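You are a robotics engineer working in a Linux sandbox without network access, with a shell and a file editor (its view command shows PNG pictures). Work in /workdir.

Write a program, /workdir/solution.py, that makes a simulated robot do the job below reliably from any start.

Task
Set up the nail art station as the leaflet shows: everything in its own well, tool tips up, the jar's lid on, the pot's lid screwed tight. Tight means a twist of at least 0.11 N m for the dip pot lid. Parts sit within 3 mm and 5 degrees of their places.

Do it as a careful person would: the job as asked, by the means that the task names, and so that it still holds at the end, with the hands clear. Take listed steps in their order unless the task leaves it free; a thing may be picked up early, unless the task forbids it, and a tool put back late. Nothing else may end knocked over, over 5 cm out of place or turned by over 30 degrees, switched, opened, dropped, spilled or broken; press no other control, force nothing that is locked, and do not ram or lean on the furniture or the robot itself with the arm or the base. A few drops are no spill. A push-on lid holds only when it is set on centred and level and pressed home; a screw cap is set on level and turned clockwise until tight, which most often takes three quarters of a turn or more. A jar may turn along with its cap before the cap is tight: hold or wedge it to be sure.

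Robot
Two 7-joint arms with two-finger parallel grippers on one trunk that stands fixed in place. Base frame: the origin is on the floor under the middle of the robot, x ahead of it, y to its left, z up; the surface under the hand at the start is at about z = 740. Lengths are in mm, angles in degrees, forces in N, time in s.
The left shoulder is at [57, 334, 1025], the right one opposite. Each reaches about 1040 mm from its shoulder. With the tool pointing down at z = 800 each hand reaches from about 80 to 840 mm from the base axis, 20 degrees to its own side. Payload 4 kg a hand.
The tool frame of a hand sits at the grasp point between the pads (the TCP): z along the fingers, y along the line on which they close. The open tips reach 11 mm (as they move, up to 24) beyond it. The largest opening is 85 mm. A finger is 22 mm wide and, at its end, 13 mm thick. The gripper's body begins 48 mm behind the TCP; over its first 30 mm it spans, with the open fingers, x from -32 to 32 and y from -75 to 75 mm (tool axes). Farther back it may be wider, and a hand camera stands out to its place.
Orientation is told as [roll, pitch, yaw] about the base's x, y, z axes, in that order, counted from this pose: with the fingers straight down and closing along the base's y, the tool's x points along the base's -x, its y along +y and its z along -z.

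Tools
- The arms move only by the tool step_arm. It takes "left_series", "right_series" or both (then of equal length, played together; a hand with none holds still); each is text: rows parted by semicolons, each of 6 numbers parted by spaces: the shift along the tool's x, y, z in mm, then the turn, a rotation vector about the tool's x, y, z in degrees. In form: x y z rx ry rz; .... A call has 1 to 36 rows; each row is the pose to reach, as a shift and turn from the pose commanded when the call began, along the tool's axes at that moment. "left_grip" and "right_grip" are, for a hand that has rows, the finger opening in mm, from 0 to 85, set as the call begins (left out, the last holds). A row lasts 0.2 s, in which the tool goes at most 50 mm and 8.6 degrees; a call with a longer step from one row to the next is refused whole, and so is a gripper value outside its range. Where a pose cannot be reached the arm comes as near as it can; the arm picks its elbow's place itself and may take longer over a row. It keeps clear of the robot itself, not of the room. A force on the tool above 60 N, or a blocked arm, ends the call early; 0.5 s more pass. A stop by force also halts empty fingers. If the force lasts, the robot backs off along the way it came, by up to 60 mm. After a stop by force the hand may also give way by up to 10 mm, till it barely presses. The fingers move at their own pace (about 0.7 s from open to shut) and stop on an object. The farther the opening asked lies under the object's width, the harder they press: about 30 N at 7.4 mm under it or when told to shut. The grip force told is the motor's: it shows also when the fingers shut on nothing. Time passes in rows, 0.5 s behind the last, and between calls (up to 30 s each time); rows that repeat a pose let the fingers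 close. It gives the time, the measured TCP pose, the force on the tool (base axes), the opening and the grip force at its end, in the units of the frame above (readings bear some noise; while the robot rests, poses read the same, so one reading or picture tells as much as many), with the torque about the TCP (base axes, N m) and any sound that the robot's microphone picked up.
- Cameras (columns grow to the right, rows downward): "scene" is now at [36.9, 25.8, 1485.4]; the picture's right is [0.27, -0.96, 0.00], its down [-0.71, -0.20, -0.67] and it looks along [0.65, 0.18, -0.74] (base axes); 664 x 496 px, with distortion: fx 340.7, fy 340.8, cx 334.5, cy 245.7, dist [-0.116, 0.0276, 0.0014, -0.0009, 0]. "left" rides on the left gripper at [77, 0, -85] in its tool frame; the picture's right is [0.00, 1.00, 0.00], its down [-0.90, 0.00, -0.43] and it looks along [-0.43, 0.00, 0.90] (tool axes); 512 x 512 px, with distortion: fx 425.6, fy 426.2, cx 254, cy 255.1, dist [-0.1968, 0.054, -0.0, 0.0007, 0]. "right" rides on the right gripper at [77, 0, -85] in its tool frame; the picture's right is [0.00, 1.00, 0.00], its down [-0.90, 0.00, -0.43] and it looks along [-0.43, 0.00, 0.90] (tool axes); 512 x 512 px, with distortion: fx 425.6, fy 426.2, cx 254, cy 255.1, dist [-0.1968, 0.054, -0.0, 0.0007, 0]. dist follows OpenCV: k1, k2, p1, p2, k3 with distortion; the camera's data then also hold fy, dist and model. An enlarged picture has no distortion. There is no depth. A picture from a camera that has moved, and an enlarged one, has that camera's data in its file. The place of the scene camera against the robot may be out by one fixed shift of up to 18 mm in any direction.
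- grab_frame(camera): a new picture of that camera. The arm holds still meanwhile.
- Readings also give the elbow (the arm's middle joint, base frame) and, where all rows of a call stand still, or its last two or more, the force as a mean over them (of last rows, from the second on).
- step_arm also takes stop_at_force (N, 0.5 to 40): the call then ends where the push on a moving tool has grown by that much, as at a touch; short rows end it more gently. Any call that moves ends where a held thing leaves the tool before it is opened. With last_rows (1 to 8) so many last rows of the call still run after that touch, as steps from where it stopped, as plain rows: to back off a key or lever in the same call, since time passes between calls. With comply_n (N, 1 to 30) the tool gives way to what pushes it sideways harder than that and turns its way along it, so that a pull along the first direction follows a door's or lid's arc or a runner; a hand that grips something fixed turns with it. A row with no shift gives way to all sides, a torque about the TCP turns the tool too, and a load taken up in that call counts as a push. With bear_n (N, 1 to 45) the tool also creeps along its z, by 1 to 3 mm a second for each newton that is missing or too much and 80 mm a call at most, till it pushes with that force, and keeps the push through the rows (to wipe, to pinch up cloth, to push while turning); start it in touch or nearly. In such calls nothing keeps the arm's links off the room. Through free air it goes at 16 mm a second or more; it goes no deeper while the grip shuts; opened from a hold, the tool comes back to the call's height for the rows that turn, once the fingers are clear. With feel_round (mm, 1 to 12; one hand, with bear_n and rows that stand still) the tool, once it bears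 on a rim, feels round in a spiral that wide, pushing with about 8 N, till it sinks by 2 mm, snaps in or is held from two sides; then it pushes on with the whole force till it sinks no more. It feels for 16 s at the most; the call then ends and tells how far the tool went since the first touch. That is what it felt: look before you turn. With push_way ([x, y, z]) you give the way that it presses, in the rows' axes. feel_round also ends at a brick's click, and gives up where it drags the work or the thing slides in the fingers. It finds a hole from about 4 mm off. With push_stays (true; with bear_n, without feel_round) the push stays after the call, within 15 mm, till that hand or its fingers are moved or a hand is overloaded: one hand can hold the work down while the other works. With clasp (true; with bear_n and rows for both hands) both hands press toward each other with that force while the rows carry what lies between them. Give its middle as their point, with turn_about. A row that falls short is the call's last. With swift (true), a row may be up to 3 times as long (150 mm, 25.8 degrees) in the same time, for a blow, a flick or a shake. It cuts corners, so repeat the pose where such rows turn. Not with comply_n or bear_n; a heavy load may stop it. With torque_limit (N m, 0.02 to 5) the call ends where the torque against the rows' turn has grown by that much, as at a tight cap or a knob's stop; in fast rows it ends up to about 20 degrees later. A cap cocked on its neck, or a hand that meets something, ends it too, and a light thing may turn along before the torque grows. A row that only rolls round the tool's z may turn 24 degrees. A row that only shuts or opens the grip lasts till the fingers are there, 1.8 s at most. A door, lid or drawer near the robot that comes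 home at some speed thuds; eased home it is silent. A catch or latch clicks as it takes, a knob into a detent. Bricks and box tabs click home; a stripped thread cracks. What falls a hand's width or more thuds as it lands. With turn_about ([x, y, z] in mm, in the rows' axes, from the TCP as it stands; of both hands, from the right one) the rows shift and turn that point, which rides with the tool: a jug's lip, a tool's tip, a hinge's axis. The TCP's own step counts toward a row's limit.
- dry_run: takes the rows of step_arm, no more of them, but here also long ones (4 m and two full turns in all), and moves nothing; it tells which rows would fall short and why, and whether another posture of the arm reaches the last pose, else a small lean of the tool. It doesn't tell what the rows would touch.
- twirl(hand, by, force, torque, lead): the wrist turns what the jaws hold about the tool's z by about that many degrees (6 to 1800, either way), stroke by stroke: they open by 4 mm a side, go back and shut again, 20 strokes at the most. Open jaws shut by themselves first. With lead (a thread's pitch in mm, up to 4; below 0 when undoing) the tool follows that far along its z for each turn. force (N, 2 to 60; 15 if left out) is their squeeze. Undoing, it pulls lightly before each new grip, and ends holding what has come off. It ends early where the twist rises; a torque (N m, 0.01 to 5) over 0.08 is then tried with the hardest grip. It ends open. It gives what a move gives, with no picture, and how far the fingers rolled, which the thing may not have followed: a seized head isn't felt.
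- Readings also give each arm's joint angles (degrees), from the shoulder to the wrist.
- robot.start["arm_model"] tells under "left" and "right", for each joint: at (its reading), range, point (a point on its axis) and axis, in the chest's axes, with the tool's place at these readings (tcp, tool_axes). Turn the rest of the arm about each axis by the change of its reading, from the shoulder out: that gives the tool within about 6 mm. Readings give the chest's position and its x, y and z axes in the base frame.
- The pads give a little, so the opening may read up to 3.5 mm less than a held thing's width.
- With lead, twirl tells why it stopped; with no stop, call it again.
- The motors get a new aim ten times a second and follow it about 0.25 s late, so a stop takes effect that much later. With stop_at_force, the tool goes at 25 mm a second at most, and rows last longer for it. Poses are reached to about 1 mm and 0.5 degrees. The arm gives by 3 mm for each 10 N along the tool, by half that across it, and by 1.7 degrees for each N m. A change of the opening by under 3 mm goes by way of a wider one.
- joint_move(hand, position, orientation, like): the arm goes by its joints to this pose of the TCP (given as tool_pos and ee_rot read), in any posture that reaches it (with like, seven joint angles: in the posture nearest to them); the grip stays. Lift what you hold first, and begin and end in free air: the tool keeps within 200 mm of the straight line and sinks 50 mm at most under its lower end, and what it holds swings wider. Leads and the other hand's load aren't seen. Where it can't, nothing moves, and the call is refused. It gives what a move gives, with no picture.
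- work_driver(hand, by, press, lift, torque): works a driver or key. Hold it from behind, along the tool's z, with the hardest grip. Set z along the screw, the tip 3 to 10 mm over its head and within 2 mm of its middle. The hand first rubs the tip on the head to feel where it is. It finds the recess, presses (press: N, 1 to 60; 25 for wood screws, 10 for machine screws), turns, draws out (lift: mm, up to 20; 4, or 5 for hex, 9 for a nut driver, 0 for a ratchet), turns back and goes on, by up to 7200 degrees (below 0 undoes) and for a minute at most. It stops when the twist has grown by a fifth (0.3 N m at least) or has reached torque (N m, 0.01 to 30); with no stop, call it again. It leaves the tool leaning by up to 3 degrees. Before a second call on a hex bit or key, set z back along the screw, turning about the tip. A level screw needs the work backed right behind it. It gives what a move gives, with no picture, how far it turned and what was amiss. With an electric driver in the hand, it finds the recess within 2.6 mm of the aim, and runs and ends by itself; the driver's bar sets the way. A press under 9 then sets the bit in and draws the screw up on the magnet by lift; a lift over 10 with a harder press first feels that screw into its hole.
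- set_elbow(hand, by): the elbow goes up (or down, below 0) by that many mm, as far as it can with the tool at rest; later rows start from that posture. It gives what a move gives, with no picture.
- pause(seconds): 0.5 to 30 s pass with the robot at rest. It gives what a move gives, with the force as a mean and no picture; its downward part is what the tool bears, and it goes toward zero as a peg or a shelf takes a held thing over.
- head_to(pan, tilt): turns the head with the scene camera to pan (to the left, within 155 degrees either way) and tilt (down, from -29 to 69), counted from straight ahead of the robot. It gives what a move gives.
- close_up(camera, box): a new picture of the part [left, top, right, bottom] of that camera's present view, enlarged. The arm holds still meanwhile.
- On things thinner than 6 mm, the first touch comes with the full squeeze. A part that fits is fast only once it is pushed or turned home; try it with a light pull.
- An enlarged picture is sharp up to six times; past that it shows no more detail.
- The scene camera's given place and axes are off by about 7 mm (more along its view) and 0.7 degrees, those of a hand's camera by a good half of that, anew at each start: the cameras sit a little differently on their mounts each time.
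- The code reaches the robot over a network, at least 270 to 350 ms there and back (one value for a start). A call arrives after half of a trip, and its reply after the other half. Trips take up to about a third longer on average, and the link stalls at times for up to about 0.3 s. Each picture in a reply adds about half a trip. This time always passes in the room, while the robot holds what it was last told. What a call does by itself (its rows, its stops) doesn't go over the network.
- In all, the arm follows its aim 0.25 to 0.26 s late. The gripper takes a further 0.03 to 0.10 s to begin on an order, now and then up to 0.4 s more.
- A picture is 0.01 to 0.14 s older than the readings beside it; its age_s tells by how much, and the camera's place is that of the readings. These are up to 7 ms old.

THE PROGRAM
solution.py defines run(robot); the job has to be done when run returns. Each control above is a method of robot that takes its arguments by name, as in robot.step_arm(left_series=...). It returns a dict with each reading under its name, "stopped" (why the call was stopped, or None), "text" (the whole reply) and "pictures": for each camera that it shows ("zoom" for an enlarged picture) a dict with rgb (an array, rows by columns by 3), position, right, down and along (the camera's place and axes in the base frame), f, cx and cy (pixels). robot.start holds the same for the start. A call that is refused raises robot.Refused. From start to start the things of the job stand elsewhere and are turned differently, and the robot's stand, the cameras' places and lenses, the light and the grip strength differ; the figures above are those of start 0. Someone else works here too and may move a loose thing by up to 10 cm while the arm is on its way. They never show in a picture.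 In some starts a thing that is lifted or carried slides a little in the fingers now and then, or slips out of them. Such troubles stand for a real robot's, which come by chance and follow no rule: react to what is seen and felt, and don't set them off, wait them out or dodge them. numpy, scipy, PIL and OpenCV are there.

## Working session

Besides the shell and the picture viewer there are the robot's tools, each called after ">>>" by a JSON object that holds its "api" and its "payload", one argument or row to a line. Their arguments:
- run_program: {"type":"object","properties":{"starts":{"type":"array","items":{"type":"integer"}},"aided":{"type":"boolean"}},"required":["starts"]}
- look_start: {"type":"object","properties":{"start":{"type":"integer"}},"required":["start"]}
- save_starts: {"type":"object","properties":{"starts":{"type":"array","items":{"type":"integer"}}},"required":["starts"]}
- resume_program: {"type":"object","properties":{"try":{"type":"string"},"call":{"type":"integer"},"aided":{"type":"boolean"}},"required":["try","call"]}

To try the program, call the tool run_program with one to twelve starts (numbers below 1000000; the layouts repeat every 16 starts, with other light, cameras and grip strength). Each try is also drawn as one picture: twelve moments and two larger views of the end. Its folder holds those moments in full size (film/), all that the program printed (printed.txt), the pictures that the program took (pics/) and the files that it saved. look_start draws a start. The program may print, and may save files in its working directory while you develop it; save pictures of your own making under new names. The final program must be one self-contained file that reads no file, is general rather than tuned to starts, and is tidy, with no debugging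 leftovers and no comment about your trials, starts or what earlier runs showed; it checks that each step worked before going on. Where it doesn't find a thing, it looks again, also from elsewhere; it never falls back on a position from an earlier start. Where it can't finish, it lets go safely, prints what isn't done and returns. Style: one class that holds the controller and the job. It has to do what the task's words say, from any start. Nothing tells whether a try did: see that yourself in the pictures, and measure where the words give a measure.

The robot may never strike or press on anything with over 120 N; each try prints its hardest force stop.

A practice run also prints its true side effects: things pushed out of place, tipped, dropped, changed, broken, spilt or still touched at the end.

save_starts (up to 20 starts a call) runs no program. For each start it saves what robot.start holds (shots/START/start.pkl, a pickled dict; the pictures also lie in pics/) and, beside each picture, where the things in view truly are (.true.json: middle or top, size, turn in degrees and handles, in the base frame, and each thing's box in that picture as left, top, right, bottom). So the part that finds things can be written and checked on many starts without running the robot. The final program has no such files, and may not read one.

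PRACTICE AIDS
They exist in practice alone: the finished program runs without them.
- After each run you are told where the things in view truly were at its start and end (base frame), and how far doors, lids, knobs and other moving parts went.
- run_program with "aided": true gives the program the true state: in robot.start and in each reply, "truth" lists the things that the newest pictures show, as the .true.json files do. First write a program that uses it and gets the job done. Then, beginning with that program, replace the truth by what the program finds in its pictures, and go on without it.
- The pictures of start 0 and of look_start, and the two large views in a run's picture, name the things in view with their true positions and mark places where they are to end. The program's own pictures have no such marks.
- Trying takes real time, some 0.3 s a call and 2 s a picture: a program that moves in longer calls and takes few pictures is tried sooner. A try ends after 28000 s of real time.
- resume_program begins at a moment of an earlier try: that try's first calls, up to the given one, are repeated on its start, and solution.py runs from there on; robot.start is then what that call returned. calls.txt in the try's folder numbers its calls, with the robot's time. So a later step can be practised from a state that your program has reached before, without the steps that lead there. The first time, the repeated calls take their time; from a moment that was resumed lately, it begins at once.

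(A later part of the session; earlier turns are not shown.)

```bash
cd /workdir; ls; ls dev runs; wc -l dev/p*.py dev/tail.py; cat dev/build.sh
```

```text
dev
pics
runs
shots
solution.py
start0
dev:
__pycache__
a.png
b.png
build.sh
cam0.py
clean.sh
ed.py
fitshape.py
lib0.py
list.py
m0.png
m1.png
m2.png
m3.png
mont.py
obs.pkl
p1_model.py
p2_parts.py
p3_vision.py
p4_hand.py
p5_robot.py
show.py
t1.py
t10.py
t11.py
t12.py
t13.py
t14.py
t2.py
t3.py
t4.py
t5.py
t6.py
t7.py
t8.py
t9.py
tail.py
v.py

runs:
002_start1
003_start1
004_start1
005_start1
006_start1
007_start1
008_start1
008_start12
008_start14
008_start8
009_start1
010_start1
011_start1
011_start2
011_start3
011_start8
  127 dev/p1_model.py
   61 dev/p2_parts.py
  394 dev/p3_vision.py
   81 dev/p4_hand.py
  822 dev/p5_robot.py
   79 dev/tail.py
 1564 total
#!/bin/bash
cd /workdir
cat dev/p1_model.py dev/p2_parts.py dev/p3_vision.py dev/p4_hand.py dev/p5_robot.py > solution.py
[ "$1" = final ] || cat dev/tail.py >> solution.py
[ -n "$1" -a "$1" != final ] && cat "$1" >> solution.py
python3 -c "import ast;ast.parse(open('/workdir/solution.py').read())"
```

```bash
cd /workdir; cat dev/p1_model.py dev/p2_parts.py
```

```text
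"""Sets up the nail art station as its leaflet shows.

Lengths are in mm and angles in degrees.  A pose is a 4 x 4 matrix; a part's own frame has its
origin in the middle of its underside and z along its axis.
"""
from functools import lru_cache
from itertools import product
from types import SimpleNamespace

import cv2
import numpy as np
from scipy.spatial import ConvexHull, cKDTree
from scipy.spatial.transform import Rotation

# ---------------------------------------------------------------------------------- geometry

UP = np.array([0.0, 0.0, 1.0])
inv = np.linalg.inv
norm = np.linalg.norm


def shift(x=0.0, y=0.0, z=0.0):
    pose = np.eye(4)
    pose[:3, 3] = x, y, z
    return pose


def turn(x=0.0, y=0.0, z=0.0):
    """The turn by a rotation vector."""
    pose = np.eye(4)
    pose[:3, :3] = Rotation.from_rotvec([x, y, z], degrees=True).as_matrix()
    return pose


def step(vector):
    """The pose for a shift and a rotation vector."""
    return shift(*vector[:3]) @ turn(*vector[3:])


def vector_of(pose):
    return np.r_[pose[:3, 3], Rotation.from_matrix(pose[:3, :3]).as_rotvec(degrees=True)]


def apply(pose, points):
    return np.asarray(points, float) @ pose[:3, :3].T + pose[:3, 3]


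def wrap(angle, period=360.0):
    return (angle + period / 2) % period - period / 2


def bearing(way):
    return np.degrees(np.arctan2(way[1], way[0]))


def angle_between(a, b):
    return np.degrees(np.arctan2(norm(np.cross(a, b)), np.dot(a, b)))


def ramp(value, zero, one):
    return np.clip((value - zero) / (one - zero), 0.0, 1.0)


def grid(reach, pitch):
    """Level offsets within a circle."""
    line = np.arange(-(reach // pitch), reach // pitch + 1) * pitch
    spots = np.stack(np.meshgrid(line, line, [0.0]), -1).reshape(-1, 3)
    return spots[norm(spots, axis=1) <= reach + 1e-6]


# ------------------------------------------------------------------------------------ shapes


def ring(z, size, power=2.0, centre=(0.0, 0.0)):
    """A level circle; with a higher power, a square with rounded corners."""
    angle = np.linspace(0, 2 * np.pi, 40, endpoint=False)
    cos, sin = np.cos(angle), np.sin(angle)
    radius = size / (abs(cos) ** power + abs(sin) ** power) ** (1 / power)
    return np.c_[centre[0] + radius * cos, centre[1] + radius * sin, 0 * angle + z]


def rectangle(z, half_x, half_y, centre=(0.0, 0.0)):
    signs = np.array([[1, 1], [-1, 1], [-1, -1], [1, -1]])
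    return np.c_[signs * [half_x, half_y] + centre, [z] * 4]


def solid(colour, *loops):
    """The convex body round these loops of points."""
    corners = np.vstack(loops).astype(float)
    hull = ConvexHull(corners)
    middle = (corners.min(0) + corners.max(0)) / 2
    return SimpleNamespace(colour=colour, corners=corners, faces=corners[hull.simplices], middle=middle,
                           planes=np.unique(hull.equations.round(4), axis=0),
                           reach=norm(corners - middle, axis=1).max())


def lathe(colour, *profile):
    return solid(colour, *(ring(*section) for section in profile))


def skin(body):
    """Points spread over a body's surface."""
    pitch = np.clip(body.reach / 8, 6, 12)
    count = int(2 * body.reach / pitch) + 1
    shares = np.array([(a, b, count - a - b) for a in range(count + 1) for b in range(count + 1 - a)])
    points = np.vstack([body.corners, *(shares / count @ body.faces)])
    return points[np.unique(np.round(points / pitch), axis=0, return_index=True)[1]]


def part(solids, rims=(), square=False, girth=None, **facts):
    """A part: its convex bodies, the one of its telling colour first, and its sharp edges."""
    corners = np.vstack([body.corners for body in solids])
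    return SimpleNamespace(solids=solids, rims=rims, corners=corners, height=corners[:, 2].max(),
                           radius=norm(corners[:, :2], axis=1).max(), square=square, girth=girth,
                           skin=np.vstack([skin(body) for body in solids]), **facts)


def gap(bodies, pose, points):
    """The least distance, or somewhat less, from these points to the bodies at this pose."""
    local, least = apply(inv(pose), points), 50.0
    for body in bodies:
        near = local[(abs(local - body.middle) < body.reach + least).all(1)]
        if len(near):
            least = min(least, (near @ body.planes[:, :3].T + body.planes[:, 3]).max(1).min())
    return least


# ------------------------------------------------------------------------------- the station

DESK = 740.0        # the desk's height until it has been measured
WORK_AREA = (230, 920, -540, 680)
TOP = 34.0          # the organiser's height
WELLS = {           # middle, half size and depth of each well in the organiser's frame
    "jar": (-32.3, 40.4, 27.2, 20), "pot": (-110.0, 40.4, 26.3, 22),
    "saucer": (107.3, -39.8, 29.2, 7), "cocoa": (39.6, -41.6, 16.2, 18),
    "jade": (-12.4, -41.5, 16.3, 18), "ivory": (-64.4, -41.5, 16.3, 18),
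    "amber": (-118.0, -41.5, 18.7, 18), "flat brush": (119.6, 45.2, 4.9, 27.5),
    "striping brush": (79.6, 45.2, 4.9, 27.5), "marbling tool": (39.6, 45.2, 4.9, 27.5),
}
ORGANISER = part(
    [solid("wood", rectangle(0, 150, 80), rectangle(TOP, 150, 80))],
    [rectangle(TOP, size, size, (x, y)) if name in ("pot", "jade", "ivory") else ring(TOP, size, 2, (x, y))
     for name, (x, y, size, _) in WELLS.items()], square=True)
LEAFLET = part([solid("paper", rectangle(0, 210, 1.5), rectangle(265, 210, 1.5, (0, 135)))], square=True)
REST = part([solid(None, rectangle(0, 36, 56), rectangle(18, 36, 56))])


def bottle(colour, cap, size, power):
    body = lathe(colour, (4, size, power), (27.5, size, power), (33, size - 1.4, power), (36.4, 11.5))
    return part([body, lathe(cap, (36.4, 10.85), (73, 9.7), (76, 9))], [ring(76, 9)], square=power > 2,
                tips=43, width=21, period=90 if power > 2 else None, waist=17, girth=2 * size)


def tool(colour, length, period=None):
    head = [lathe("steel", (100, 3.9), (105, 3.8), (118, 2.3)), lathe(None, (118, 1.5), (length, 1))]
    return part([lathe(colour, (0, 2.8), (2, 3.9), (100, 3.9)), *head],
                tips=77, width=8, period=period, waist=48, girth=8)


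# tips: how far above its underside a part is gripped, and width: how wide it is there.
# waist and girth: the same for a part that lies on its side.
# period: the turn after which it looks the same in the leaflet (None: any turn).
PARTS = {
    "jar": part([lathe("purple", (0, 25.3), (1.2, 26), (58, 26))], [ring(58, 26), ring(58, 23.1)],
                tips=34, width=52, period=None, waist=14, girth=52),
    "pot": part([lathe("teal", (0, 24.1, 5), (1.6, 25, 5), (50.5, 25, 5), (54.4, 22.4, 5)),
                 lathe("teal", (54.4, 19.4), (64, 19.4))], [ring(64, 19.4), ring(63.5, 17.5)],
                square=True, tips=32, width=50, period=180, waist=14, girth=50),
    "jar lid": part([lathe("beech", (7.4, 27), (12.7, 27)), lathe("beech", (12.7, 6.7), (28.5, 8), (30, 5.7))],
                    [ring(12.7, 27)], tips=16.5, width=16, period=None),
    "pot lid": part([lathe("pink", (0, 23.8), (12.3, 23.8), (14, 22.7))], [ring(14, 22.7)],
                    tips=3.5, width=47, period=None),
    "saucer": part([lathe("cream", (2, 28.3), (18, 28.3))], [ring(18, 28.3), ring(18, 24.9)],
                   tips=11, width=56, period=360),
    "cocoa": bottle("brown", "white", 15, 2),
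    "jade": bottle("green", "white", 15, 4.1),
    "ivory": bottle("cream", "black", 15, 4.1),
    "amber": bottle("orange", "black", 17.5, 2),
    "flat brush": tool("yellow", 131, 180),
    "striping brush": tool("blue", 140),
    "marbling tool": tool("red", 134),
}
LABELS = [np.array([(-15, y, 26), (15, y, 26), (15, y, 48.5), (-15, y, 48.5)]) for y in (-25, 25)]
CLOSED_POT = part([PARTS["pot"].solids[0], lathe("pink", (55, 23.8), (67.3, 23.8), (69, 22.7))],
                  [ring(69, 22.7), *LABELS], square=True, tips=32, width=50, period=180, waist=14, girth=50)
TOOLS = ("flat brush", "striping brush", "marbling tool")
LIDS = {"jar lid": ("jar", 51.0), "pot lid": ("pot", 55.0)}     # what each closes, and at which height
```

```bash
cd /workdir; cat dev/p3_vision.py dev/p4_hand.py
```

```text
# ------------------------------------------------------------------------------------ vision

# Hue with its spread, saturation range, and brightness range counted in the desk's brightness.
COLOURS = {
    "wood": (26, 13, 0.30, 0.80, 0.7, 99), "beech": (36, 18, 0.00, 0.68, 1.3, 99),
    "teal": (166, 20, 0.28, 1.00, 0.0, 99), "purple": (282, 42, 0.17, 0.75, 0.0, 99),
    "pink": (333, 16, 0.22, 0.80, 0.8, 99), "orange": (25, 12, 0.72, 1.00, 0.6, 99),
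    "green": (128, 24, 0.38, 1.00, 0.0, 99), "brown": (14, 26, 0.30, 1.00, 0.0, 1.5),
    "cream": (40, 25, 0.00, 0.42, 1.3, 99), "white": (40, 180, 0.00, 0.28, 1.4, 99),
    "black": (40, 180, 0.00, 0.60, 0.0, 1.0), "red": (352, 14, 0.50, 1.00, 0.6, 99),
    "blue": (221, 16, 0.42, 1.00, 0.5, 99), "yellow": (52, 11, 0.36, 1.00, 1.0, 99),
    "steel": (40, 180, 0.00, 0.32, 1.2, 99), "paper": (50, 24, 0.06, 0.26, 0.85, 99),
    "desk": (40, 180, 0.00, 0.26, 0.0, 99),
}


def make_view(picture, pose, ground):
    """A picture with its lens and its camera's pose, balanced so that the desk at these spots is grey."""
    rgb = cv2.GaussianBlur(picture["rgb"].astype(np.float32), (0, 0), 0.7)
    view = SimpleNamespace(
        rgb=rgb, pose=pose, focal=np.array([picture["f"], picture.get("fy", picture["f"])]),
        centre=np.array([picture["cx"], picture["cy"]]), size=np.array(rgb.shape[1::-1]),
        lens=np.array(picture.get("dist", np.zeros(5))), likeness={}, blockers=[])
    pixels = project(view, ground)
    colours = sample(rgb, pixels[in_picture(view, pixels)])
    for colours, tint in ((colours, 0.45), (rgb.reshape(-1, 3), 0.27)):
        top = colours.max(1, initial=0)
        grey = colours[(top - colours.min(1, initial=255) < tint * top) & (top > 20) & (top < 215)]
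        if len(grey) > 15:
            break
    desk = np.median(grey, axis=0) if len(grey) else np.full(3, 70.0)
    gain = 1 + (desk.mean() / desk - 1) * ramp(rgb.max(2), 255, 215)[..., None]
    view.hsv, view.level = cv2.cvtColor((rgb * gain).astype(np.float32), cv2.COLOR_RGB2HSV), min(desk.mean(), 130)
    return view


def camera_pose(picture):
    pose = shift(*picture["position"])
    axes = np.stack([picture["right"], picture["down"], picture["along"]], 1)
    pose[:3, :3] = Rotation.from_matrix(axes).as_matrix()
    return pose


def project(view, points):
    local = (points - view.pose[:3, 3]) @ view.pose[:3, :3]
    depth = np.maximum(local[..., 2], 1.0)
    x, y = np.clip(local[..., 0] / depth, -2, 2), np.clip(local[..., 1] / depth, -2, 2)
    k1, k2, p1, p2, k3 = view.lens
    r = x * x + y * y
    gain = 1 + r * (k1 + r * (k2 + r * k3))
    bent = np.stack([x * gain + 2 * p1 * x * y + p2 * (r + 2 * x * x),
                     y * gain + 2 * p2 * x * y + p1 * (r + 2 * y * y)], -1)
    return bent * view.focal + view.centre


def pixels_per_mm(view, point):
    return view.focal[0] / max((point - view.pose[:3, 3]) @ view.pose[:3, 2], 50.0)


def in_picture(view, pixels, margin=2.0):
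    return ((pixels >= margin) & (pixels <= view.size - 1 - margin)).all(-1)


def sample(image, pixels):
    """The image at these pixels, and nought outside it."""
    flat = pixels.reshape(-1, 2).astype(np.float32)
    padded = np.vstack([flat, np.zeros((1024 - len(flat) % 1024, 2), np.float32)])
    values = cv2.remap(image, padded.reshape(-1, 1024, 2), None, cv2.INTER_LINEAR)
    return values.reshape(len(padded), -1)[:len(flat)].reshape(pixels.shape[:-1] + image.shape[2:])


def likeness(view, colour):
    """How much each pixel looks like the colour, from 0 to 1."""
    if colour not in view.likeness:
        hue, spread, pale, deep, dark, bright = COLOURS[colour]
        h, s, v = cv2.split(view.hsv)
        glare = ramp(v, 180, 215)       # bright colours pale and drift
        tint = ramp(abs(wrap(h - hue)) - 12 * glare, spread + 10, spread)
        shade = ramp(v / view.level, dark - 0.25, dark) * ramp(v / view.level, bright + 0.5, bright)
        depth = ramp(s, deep + 0.12, deep)
        if pale:
            depth *= ramp(s * (1 + 0.5 * glare), max(pale - 0.12, pale / 2), pale)
        else:
            tint = np.maximum(tint, ramp(s, 0.2, 0.1))
        burnt = 0.6 * ramp(view.rgb.min(2), 205, 235) * (dark >= 0.8)       # light colours burn out to white
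        view.likeness[colour] = np.maximum(tint * shade * depth, burnt).astype(np.float32)
    return view.likeness[colour]


def hidden(eye, points, blockers):
    """Which points lie behind or in one of the blockers: (solid, pose, added thickness)."""
    covered = np.zeros(len(points), bool)
    for body, pose, margin in blockers:
        back = inv(pose)
        start = apply(back, eye)
        rays = apply(back, points) - start
        nearest = np.clip(rays @ (body.middle - start) / (rays * rays).sum(1), 0, 1)
        near = norm(start + nearest[:, None] * rays - body.middle, axis=1) < body.reach + margin + 1
        if near.any():
            outside = body.planes[:, :3] @ start + body.planes[:, 3] - margin
            slope = rays[near] @ body.planes[:, :3].T
            crossing = -outside / np.where(abs(slope) < 1e-9, 1e-9, slope)
            enter = np.where(slope < 0, crossing, 0).max(1)
            leave = np.where(slope >= 0, crossing, 1).min(1)
            covered[near] |= np.maximum(enter, 0) < np.minimum(leave, 1)
    return covered


def outline(view, model, pose, blockers=()):
    """Points on the edges that a part shows at this pose, with their normals in the picture."""
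    eye = view.pose[:3, 3]
    loops = []
    for index, body in enumerate(model.solids):
        if body.colour is None:
            continue
        local = apply(inv(view.pose) @ pose, body.corners)
        flat = (local[:, :2] / np.maximum(local[:, 2:], 1.0)).astype(np.float32)
        order = cv2.convexHull(flat, clockwise=False, returnPoints=False).ravel()
        loops.append((index, body.corners[order]))
    loops += [(-1, rim) for rim in model.rims]
    pitch = max(model.radius, model.height / 2) ** 0.5 / 2.6
    points, tangents, owners = [], [], []
    for index, loop in loops:
        sides = np.roll(loop, -1, 0) - loop
        shares = np.maximum(norm(sides, axis=1) / pitch, 0.6)
        ends = np.cumsum(shares)
        marks = np.arange(0.5, ends[-1])
        which = np.searchsorted(ends, marks)
        points.append(loop[which] + sides[which] * (1 - (ends[which] - marks) / shares[which])[:, None])
        tangents.append(sides[which] / norm(sides[which], axis=1)[:, None])
        owners.append(np.full(len(marks), index))
    points, tangents, owners = np.vstack(points), np.vstack(tangents), np.concatenate(owners)
    world = apply(pose, points)
    pixels = project(view, world)
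    along = project(view, apply(pose, points + 0.1 * tangents)) - pixels
    normals = np.c_[along[:, 1], -along[:, 0]] / (norm(along, axis=1)[:, None] + 1e-9)
    facing = ~hidden(eye, world, [(body, pose, -0.25) for body in model.solids])
    shown = facing & ~hidden(eye, world, [*view.blockers, *blockers])
    return SimpleNamespace(points=points[shown], normals=normals[shown], owners=owners[shown],
                           whole=max(facing.sum(), 1))


def shown_share(view, model, pose, blockers):
    """How much of a part at this pose would show in the picture."""
    edges = outline(view, model, pose, blockers)
    return in_picture(view, project(view, apply(pose, edges.points))).sum() / edges.whole


def contrast(one, other):
    return norm(one - other, axis=-1) / ((one + other).mean(-1) + 40)


def scores(view, model, edges, world, inset):
    """For sets of edge points: how well the colours fit, and how much contrast the edges have."""
    pixels = project(view, world)
    inner, outer = pixels - inset * edges.normals, pixels + inset * edges.normals
    seen = in_picture(view, pixels, inset)
    change = ramp(contrast(sample(view.rgb, inner), sample(view.rgb, outer)), 0.02, 0.22) * seen
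    coloured, weight = 0.0, 1e-6
    for index, body in enumerate(model.solids):
        own = edges.owners == index
        if own.any():
            like = likeness(view, body.colour)
            fit = sample(like, inner[:, own]) * change[:, own]
            if body.colour != "black":
                fit *= 1 - 0.5 * sample(like, outer[:, own])
            share = (2.0 if index == 0 else 0.3 if body.colour == "black" else 1.0)
            coloured = coloured + share * fit.mean(1)
            weight += share
    return coloured / weight + np.zeros(len(world)), change.sum(1) / max(len(edges.points), 1)


def measure(view, edges, pose, reach):
    """The nearest clear edge in the picture across each edge point, within so many pixels."""
    pixels = project(view, apply(pose, edges.points))
    pitch = 0.5 if reach < 8 else 1.0
    offsets = np.arange(-reach - 3 * pitch, reach + 3.1 * pitch, pitch)
    line = pixels[:, None] + edges.normals[:, None] * offsets[:, None]
    profile = sample(view.rgb, line)
    slope = norm(profile[:, 4:] - profile[:, :-4], axis=-1)
    strength = contrast(profile[:, 4:], profile[:, :-4])[:, 1:-1]
    peak = (slope[:, 1:-1] >= slope[:, :-2]) & (slope[:, 1:-1] > slope[:, 2:])
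    merit = peak * np.minimum(strength, 0.5) * np.exp(-0.5 * (offsets[3:-3] / reach) ** 2)
    best, row = merit.argmax(1), np.arange(len(pixels))
    left, middle, right = (slope[row, best + k] for k in range(3))
    offset = offsets[3:-3][best] + pitch * 0.5 * (left - right) / (left - 2 * middle + right - 1e-6)
    weight = peak[row, best] * ramp(strength[row, best], 0.025, 0.14) * in_picture(view, line).all(1)
    offset = np.where(weight > 0, offset, 0.0)
    return SimpleNamespace(view=view, points=edges.points, normals=edges.normals, weight=weight,
                           pixels=pixels + edges.normals * offset[:, None], outer=edges.owners >= 0)


def misfit(marks, pose, swell):
    """By how many pixels the edges of a part at this pose, with its outline swollen, miss the measured ones."""
    pixels = project(marks.view, apply(pose, marks.points))
    return ((pixels - marks.pixels) * marks.normals).sum(1) + swell * marks.outer


def solve(residuals, weight, start, spread, scale, rounds=3):
    """Robust least squares, each unknown drawn to nought according to its spread."""
    unknowns = np.array(start, float)
    pull = 1 / np.asarray(spread, float) ** 2
    for _ in range(rounds):
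        error = residuals(unknowns)
        slopes = np.stack([residuals(unknowns + nudge) - error
                           for nudge in 0.01 * np.eye(len(unknowns))], 1) / 0.01
        weighted = slopes.T * (weight / (1 + (error / scale) ** 2) / (2 * scale) ** 2)
        unknowns -= np.linalg.solve(weighted @ slopes + np.diag(pull),
                                    weighted @ error + pull * unknowns)
    return unknowns


def refine(views, model, posed, spread, reach, blockers=()):
    """Fits a part's edges to the pictures from so many mm off.  posed(unknowns) gives its pose.

    One more unknown stands for how much thinner or thicker blur and shading make the part look.
    """
    unknowns = np.zeros(len(spread) + 1)
    pose = posed(unknowns[:-1])
    for share, least in ((1.0, 3.5), (0.7, 3.0), (0.45, 2.5), (0.25, 2.0), (0.1, 2.0)):
        shown = [(view, outline(view, model, pose, blockers)) for view in views]
        shown = [(view, edges) for view, edges in shown
                 if in_picture(view, project(view, apply(pose, edges.points))).sum() >= 12]
        if not shown:
            return SimpleNamespace(pose=pose, score=0.0, support=0.0)
        pixels = [max(share * reach * pixels_per_mm(view, pose[:3, 3]), least) for view, _ in shown]
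        marks = [measure(view, edges, pose, far) for (view, edges), far in zip(shown, pixels)]
        unknowns = solve(lambda u: np.concatenate([misfit(some, posed(u[:-1]), u[-1]) for some in marks]),
                         np.concatenate([some.weight for some in marks]), unknowns, [*spread, 0.2],
                         max(max(pixels) / 5, 0.45), rounds=2)
        pose = posed(unknowns[:-1])
    colour, support, share = np.transpose([grade(model, edges, some, pose, np.clip(unknowns[-1], -0.8, 0.8))
                                           for (_, edges), some in zip(shown, marks)])
    colour, support = (np.average(values, weights=share) for values in (colour, support))
    enough = ramp(share.max(), 0.08, 0.3)
    return SimpleNamespace(pose=pose, score=np.sqrt(support * colour) * enough, support=support * enough)


def grade(model, edges, marks, pose, swell):
    """How well a fit's colours and edges agree with the picture, and how much of it shows: 0 to 1."""
    view, world = marks.view, apply(pose, edges.points)
    seen = max(in_picture(view, project(view, world)).sum(), 1)
    scale = pixels_per_mm(view, world.mean(0))
    close = ramp(abs(misfit(marks, pose, swell)), max(1.6, 0.8 * scale), max(0.8, 0.4 * scale))
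    colour = scores(view, model, edges, world[None], max(1.8, 1.3 * scale))[0][0] * len(world) / seen
    return min(colour, 1.0), (marks.weight * close).sum() / seen, seen / min(edges.whole, 250)


def about_middle(model, pose, vector):
    """The pose shifted, and turned about the part's middle, along the axes of its frame of reference."""
    middle = apply(pose, [0, 0, model.height / 2])
    return shift(*middle) @ step(vector) @ shift(*-middle) @ pose


def refine_level(views, model, pose, blockers=(), reach=5.0, rise=0.01):
    """Fits a part that rests on something level, whose height is known to within rise."""
    swivel = 10 if model.square or abs(pose[2, 2]) < 0.99 else 0.01
    return refine(views, model, lambda u: about_middle(model, pose, [*u[:3], 0, 0, u[3]]),
                  [2 * reach, 2 * reach, rise, swivel], reach, blockers)


def refine_freely(views, model, pose, blockers=(), reach=4.0, tilt=5.0):
    return refine(views, model, lambda u: about_middle(model, pose, u),
                  [2 * reach] * 3 + [tilt] * 3, reach, blockers)


def search(view, model, attitudes, spots, blockers=(), keep=4):
    """The likeliest poses of a part, from these attitudes (poses over the origin) at these spots."""
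    body = model.solids[0]
    present = cv2.blur(likeness(view, body.colour), (5, 5))
    spots = spots[in_picture(view, project(view, spots), -60)]
    eye, guesses = view.pose[:3, 3], []
    for attitude in attitudes:
        middle = apply(attitude, body.middle)
        spokes = apply(attitude, body.corners[::len(body.corners) // 7]) - middle
        probes = middle + np.vstack([0.4 * spokes, 0.88 * spokes])
        likely = spots[sample(present, project(view, spots[:, None] + probes)).mean(1) > 0.2]
        tiles = np.round(likely[:, :2] / (0.2 * (eye[2] - middle[2])))
        for tile in np.unique(tiles, axis=0):
            group = likely[(tiles == tile).all(1)]
            edges = outline(view, model, shift(*group.mean(0)) @ attitude)
            if len(edges.points) < 0.25 * edges.whole:
                continue
            thin = slice(None, None, max(len(edges.points) // int(1.5 * model.radius + 20), 1))
            edges = SimpleNamespace(points=edges.points[thin], normals=edges.normals[thin],
                                    owners=edges.owners[thin])
            inset = max(2.5 * pixels_per_mm(view, group.mean(0) + middle), 2.0)
            colour, edge = scores(view, model, edges, group[:, None] + apply(attitude, edges.points), inset)
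            total = colour * (0.5 + edge)
            guesses += [(total[k], shift(*group[k]) @ attitude) for k in np.argsort(-total)[:6]]
    chosen = []
    for _, pose in sorted(guesses, key=lambda guess: -guess[0]):
        gaps = (vector_of(inv(other) @ pose) for other in chosen)
        if len(chosen) < keep and all(norm(apart[:3]) > 12 or norm(apart[3:]) > 20 for apart in gaps):
            if not hidden(eye, apply(pose, body.corners[::5]), blockers).mean() > 0.8:
                chosen.append(pose)
    return chosen


def plan_of(views, colour, spots):
    """How much each spot shows the colour in any of the pictures."""
    return np.max([sample(likeness(view, colour), project(view, spots)) for view in views], axis=0)


def desk_spots(views, height):
    """Spots that are on the desk, well away from its edges."""
    spots = sheet(WORK_AREA, 5, height)
    plan = (cv2.blur(plan_of(views, "desk", spots), (5, 5)) > 0.7).astype(np.uint8)
    plan = cv2.dilate(np.pad(plan, 30), np.ones((21, 21)))
    plan = cv2.erode(plan, np.ones((39, 39)))[30:-30, 30:-30]
    return spots[::4, ::4][plan[::4, ::4] > 0]


def stencil(views, colour, spots, inner, outer, keep=3, yaws=range(0, 180, 4)):
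    """Level poses at which a box of this colour shows within an outer box that lacks it.

    The spots are a square grid; a box is given by its least and greatest x and y.
    """
    plan = plan_of(views, colour, spots)
    pitch = spots[1, 0, 0] - spots[0, 0, 0]
    half = int(norm(np.abs(outer).reshape(2, 2).max(1)) / pitch) + 1
    offsets = np.moveaxis(np.mgrid[-half:half + 1, -half:half + 1], 0, -1) * pitch
    best, turns = np.zeros(plan.shape), np.zeros(plan.shape)
    for yaw in yaws:
        x, y = np.moveaxis(offsets @ turn(z=yaw)[:2, :2], -1, 0)
        inside, around = (ramp(np.min([x - a, b - x, y - c, d - y], axis=0), -pitch / 2, pitch / 2)
                          for a, b, c, d in (inner, outer))
        kernel = inside / inside.sum() - (around - inside) / (around - inside).sum()
        answer = cv2.filter2D(plan, -1, kernel.astype(np.float32), borderType=cv2.BORDER_CONSTANT)
        best, turns = np.maximum(best, answer), np.where(answer > best, yaw, turns)
    poses = []
    while len(poses) < keep and best.max() > 0.15:
        cell = np.unravel_index(best.argmax(), best.shape)
        poses.append(shift(*spots[cell]) @ turn(z=turns[cell]))
        best[norm(spots - spots[cell], axis=-1) < 0.4 * (inner[1] - inner[0])] = 0
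    return poses


def around(point, reach):
    return point[0] - reach, point[0] + reach, point[1] - reach, point[1] + reach


def sheet(area, pitch, height):
    """A square grid of spots over an area, which is given by its least and greatest x and y."""
    lines = np.arange(*area[:2], pitch), np.arange(*area[2:], pitch), [height]
    return np.stack(np.meshgrid(*lines, indexing="ij"), -1)[:, :, 0].astype(float)


def lying(model, pose):
    """A part on its side along the pose's x, the middle of its main body over the pose's origin."""
    return pose @ shift(-model.solids[0].middle[2], 0, model.girth / 2) @ turn(y=90) @ turn(z=90)


def find_upright(views, model, area, height, blockers):
    """Fits of a part that stands at this height in the area."""
    attitudes = [turn(z=yaw) for yaw in ((0, 30, 60) if model.square else (0,))]
    spots = sheet(area, 3.5, height).reshape(-1, 3)
    return [refine_level(views, model, pose, blockers)
            for view in views for pose in search(view, model, attitudes, spots, blockers)]


def find_lying(views, model, area, height, blockers):
    """Fits of a part that lies on its side at about this height in the area."""
    box = np.array([-1, 1, 0, 0]) * model.solids[0].middle[2] + np.array([0, 0, -1, 1]) * model.girth / 2
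    spots = sheet(area, 2.0, height + model.girth / 2)
    poses = stencil(views, model.solids[0].colour, spots, box, box + [-10, 10, -7, 7])
    return [refine_level(views, model, lying(model, pose @ shift(z=-model.girth / 2) @ turn(z=yaw)),
                         blockers, reach=6.0) for pose in poses for yaw in (0, 180)]


def best_of(fits):
    return max(fits, key=lambda fit: fit.score, default=SimpleNamespace(pose=None, score=0.0, support=0.0))


def dots_turn(view, pose):
    """How far the saucer's orange and blue dots are turned from where this pose has them, or None."""
    floor = grid(15, 0.5) + [0, 0, 5.5]
    red, _, blue = sample(view.rgb, project(view, apply(pose, floor))).T
    warmth = (red - blue) / (red + blue + 10)
    warmth -= np.median(warmth)
    orange, cyan = (np.median(floor[np.argsort(way * warmth)[:24]], axis=0) for way in (-1, 1))
    if abs(norm(cyan - orange) - 16.8) > 3:
        return None
    return bearing(cyan - orange) + 30.5


def slit_turn(view, pose):
    """By how much (0 or 90) the slit in the pot's sponge, which runs along its labels, is turned, or None."""
    sponge = grid(11, 0.5) + [0, 0, 63]
    red = sample(view.rgb, project(view, apply(pose, sponge)))[:, 0]
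    along, across, _ = sponge[np.argsort(red)[:60]].var(0)
    return 0 if along > 4 * across else 90 if across > 4 * along else None


# ---------------------------------------------------------------------------- hands and arms

SIDES = {"left": 1, "right": -1}
OTHER = {"left": "right", "right": "left"}
DOWN = np.diag([-1.0, 1.0, -1.0, 1.0])
MOUNT = shift(77, 0, -85) @ turn(y=-25.5) @ turn(z=90)      # a hand camera's pose by the drawing
UPPER_ARM, FOREARM, WRIST = 421.0, 314.0, 310.0


def hand_pose(point, yaw, lean=0.0):
    """Fingers down, or leaning so that they point away from the camera's side."""
    return shift(*point) @ turn(z=yaw) @ turn(y=-lean) @ DOWN


def fingertip(width):
    """How far the fingertips reach beyond the grasp point at this opening."""
    return np.sqrt(57.5 ** 2 - (width / 2 - 5.5) ** 2) - 33


@lru_cache
def hand_solids(width):
    """The hand's bodies at this opening; the four of the fingers come first."""
    tip, half = fingertip(width), width / 2
    pad = (11, [(half, tip), (half + 9, tip), (half + 14, tip - 12), (half + 14, tip - 38), (half, tip - 38)])
    links = (19, [(half + 1, tip - 40), (half + 17, tip - 28), (half + 32, tip - 50), (66, -72), (8, -80)])
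    fingers = [solid(None, [(x, side * y, z) for x in (-depth, depth) for y, z in profile])
               for depth, profile in (pad, links) for side in (-1, 1)]
    return [*fingers, solid(None, rectangle(-48, 32, 45), rectangle(-78, 38, 68), rectangle(-100, 40, 68)),
            solid(None, rectangle(-68, 32, 48, (64, 0)), rectangle(-130, 36, 48, (68, 0))),
            solid(None, ring(-100, 50)[::5], ring(-WRIST - 45, 50)[::5])]


def posture(shoulder, pose):
    """For an arm with its elbow up: how far it is stretched, and its wrist's bend and roll.

    The roll runs from 0 to 360 between the last joint's stops.
    """
    span = apply(pose, [0, 0, -WRIST]) - shoulder
    stretch = norm(span)
    along = span / stretch
    rising = UP - along * along[2]
    near = (UPPER_ARM ** 2 - FOREARM ** 2 + stretch ** 2) / (2 * stretch)
    forearm = span - near * along - np.sqrt(max(UPPER_ARM ** 2 - near ** 2, 0)) * rising / norm(rising)
    pivot = np.cross(forearm, pose[:3, 2]) @ pose[:3, :3]
    return stretch, angle_between(forearm, pose[:3, 2]), np.degrees(np.arctan2(-pivot[0], pivot[1])) % 360


def strain(shoulder, pose):
    """How awkward a pose is for an arm: infinite where it is out of reach."""
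    stretch, bend, roll = posture(shoulder, pose)
    from_trunk = norm(apply(pose, [0, 0, -WRIST])[:2])
    if not (280 < stretch < 715 and 12 < bend < 108 and 25 < roll < 335 and from_trunk > 250):
        return np.inf
    return (8 * ((roll - 180) / 120) ** 2 + max(stretch - 680, 0) / 4 + max(330 - stretch, 0) / 4
            + max(25 - bend, 0))


def attitude_of(pose):
    """A hand's yaw, pitch and roll, counted from fingers down."""
    return Rotation.from_matrix((pose @ DOWN)[:3, :3]).as_euler("ZYX", degrees=True)


def between(start, end, count, extra=0.0):
    """So many poses on the way from start to end, with an extra turn about the vertical."""
    first = attitude_of(start)
    change = wrap(attitude_of(end) - first) + [extra, 0, 0]
    poses = []
    for share in np.arange(1, count + 1) / count:
        pose = shift(*(start[:3, 3] + share * (end[:3, 3] - start[:3, 3])))
        pose[:3, :3] = Rotation.from_euler("ZYX", first + share * change, degrees=True).as_matrix()
        poses.append(pose @ DOWN)
    return poses


def line(start, end, pace=40.0, extra=0.0):
    """The rows from start to end, none longer than pace."""
    swing = norm(wrap(attitude_of(end) - attitude_of(start)) + [extra, 0, 0])
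    count = max(norm(end[:3, 3] - start[:3, 3]) / pace, swing / 7.5, 1)
    return between(start, end, int(np.ceil(count)), extra)
```

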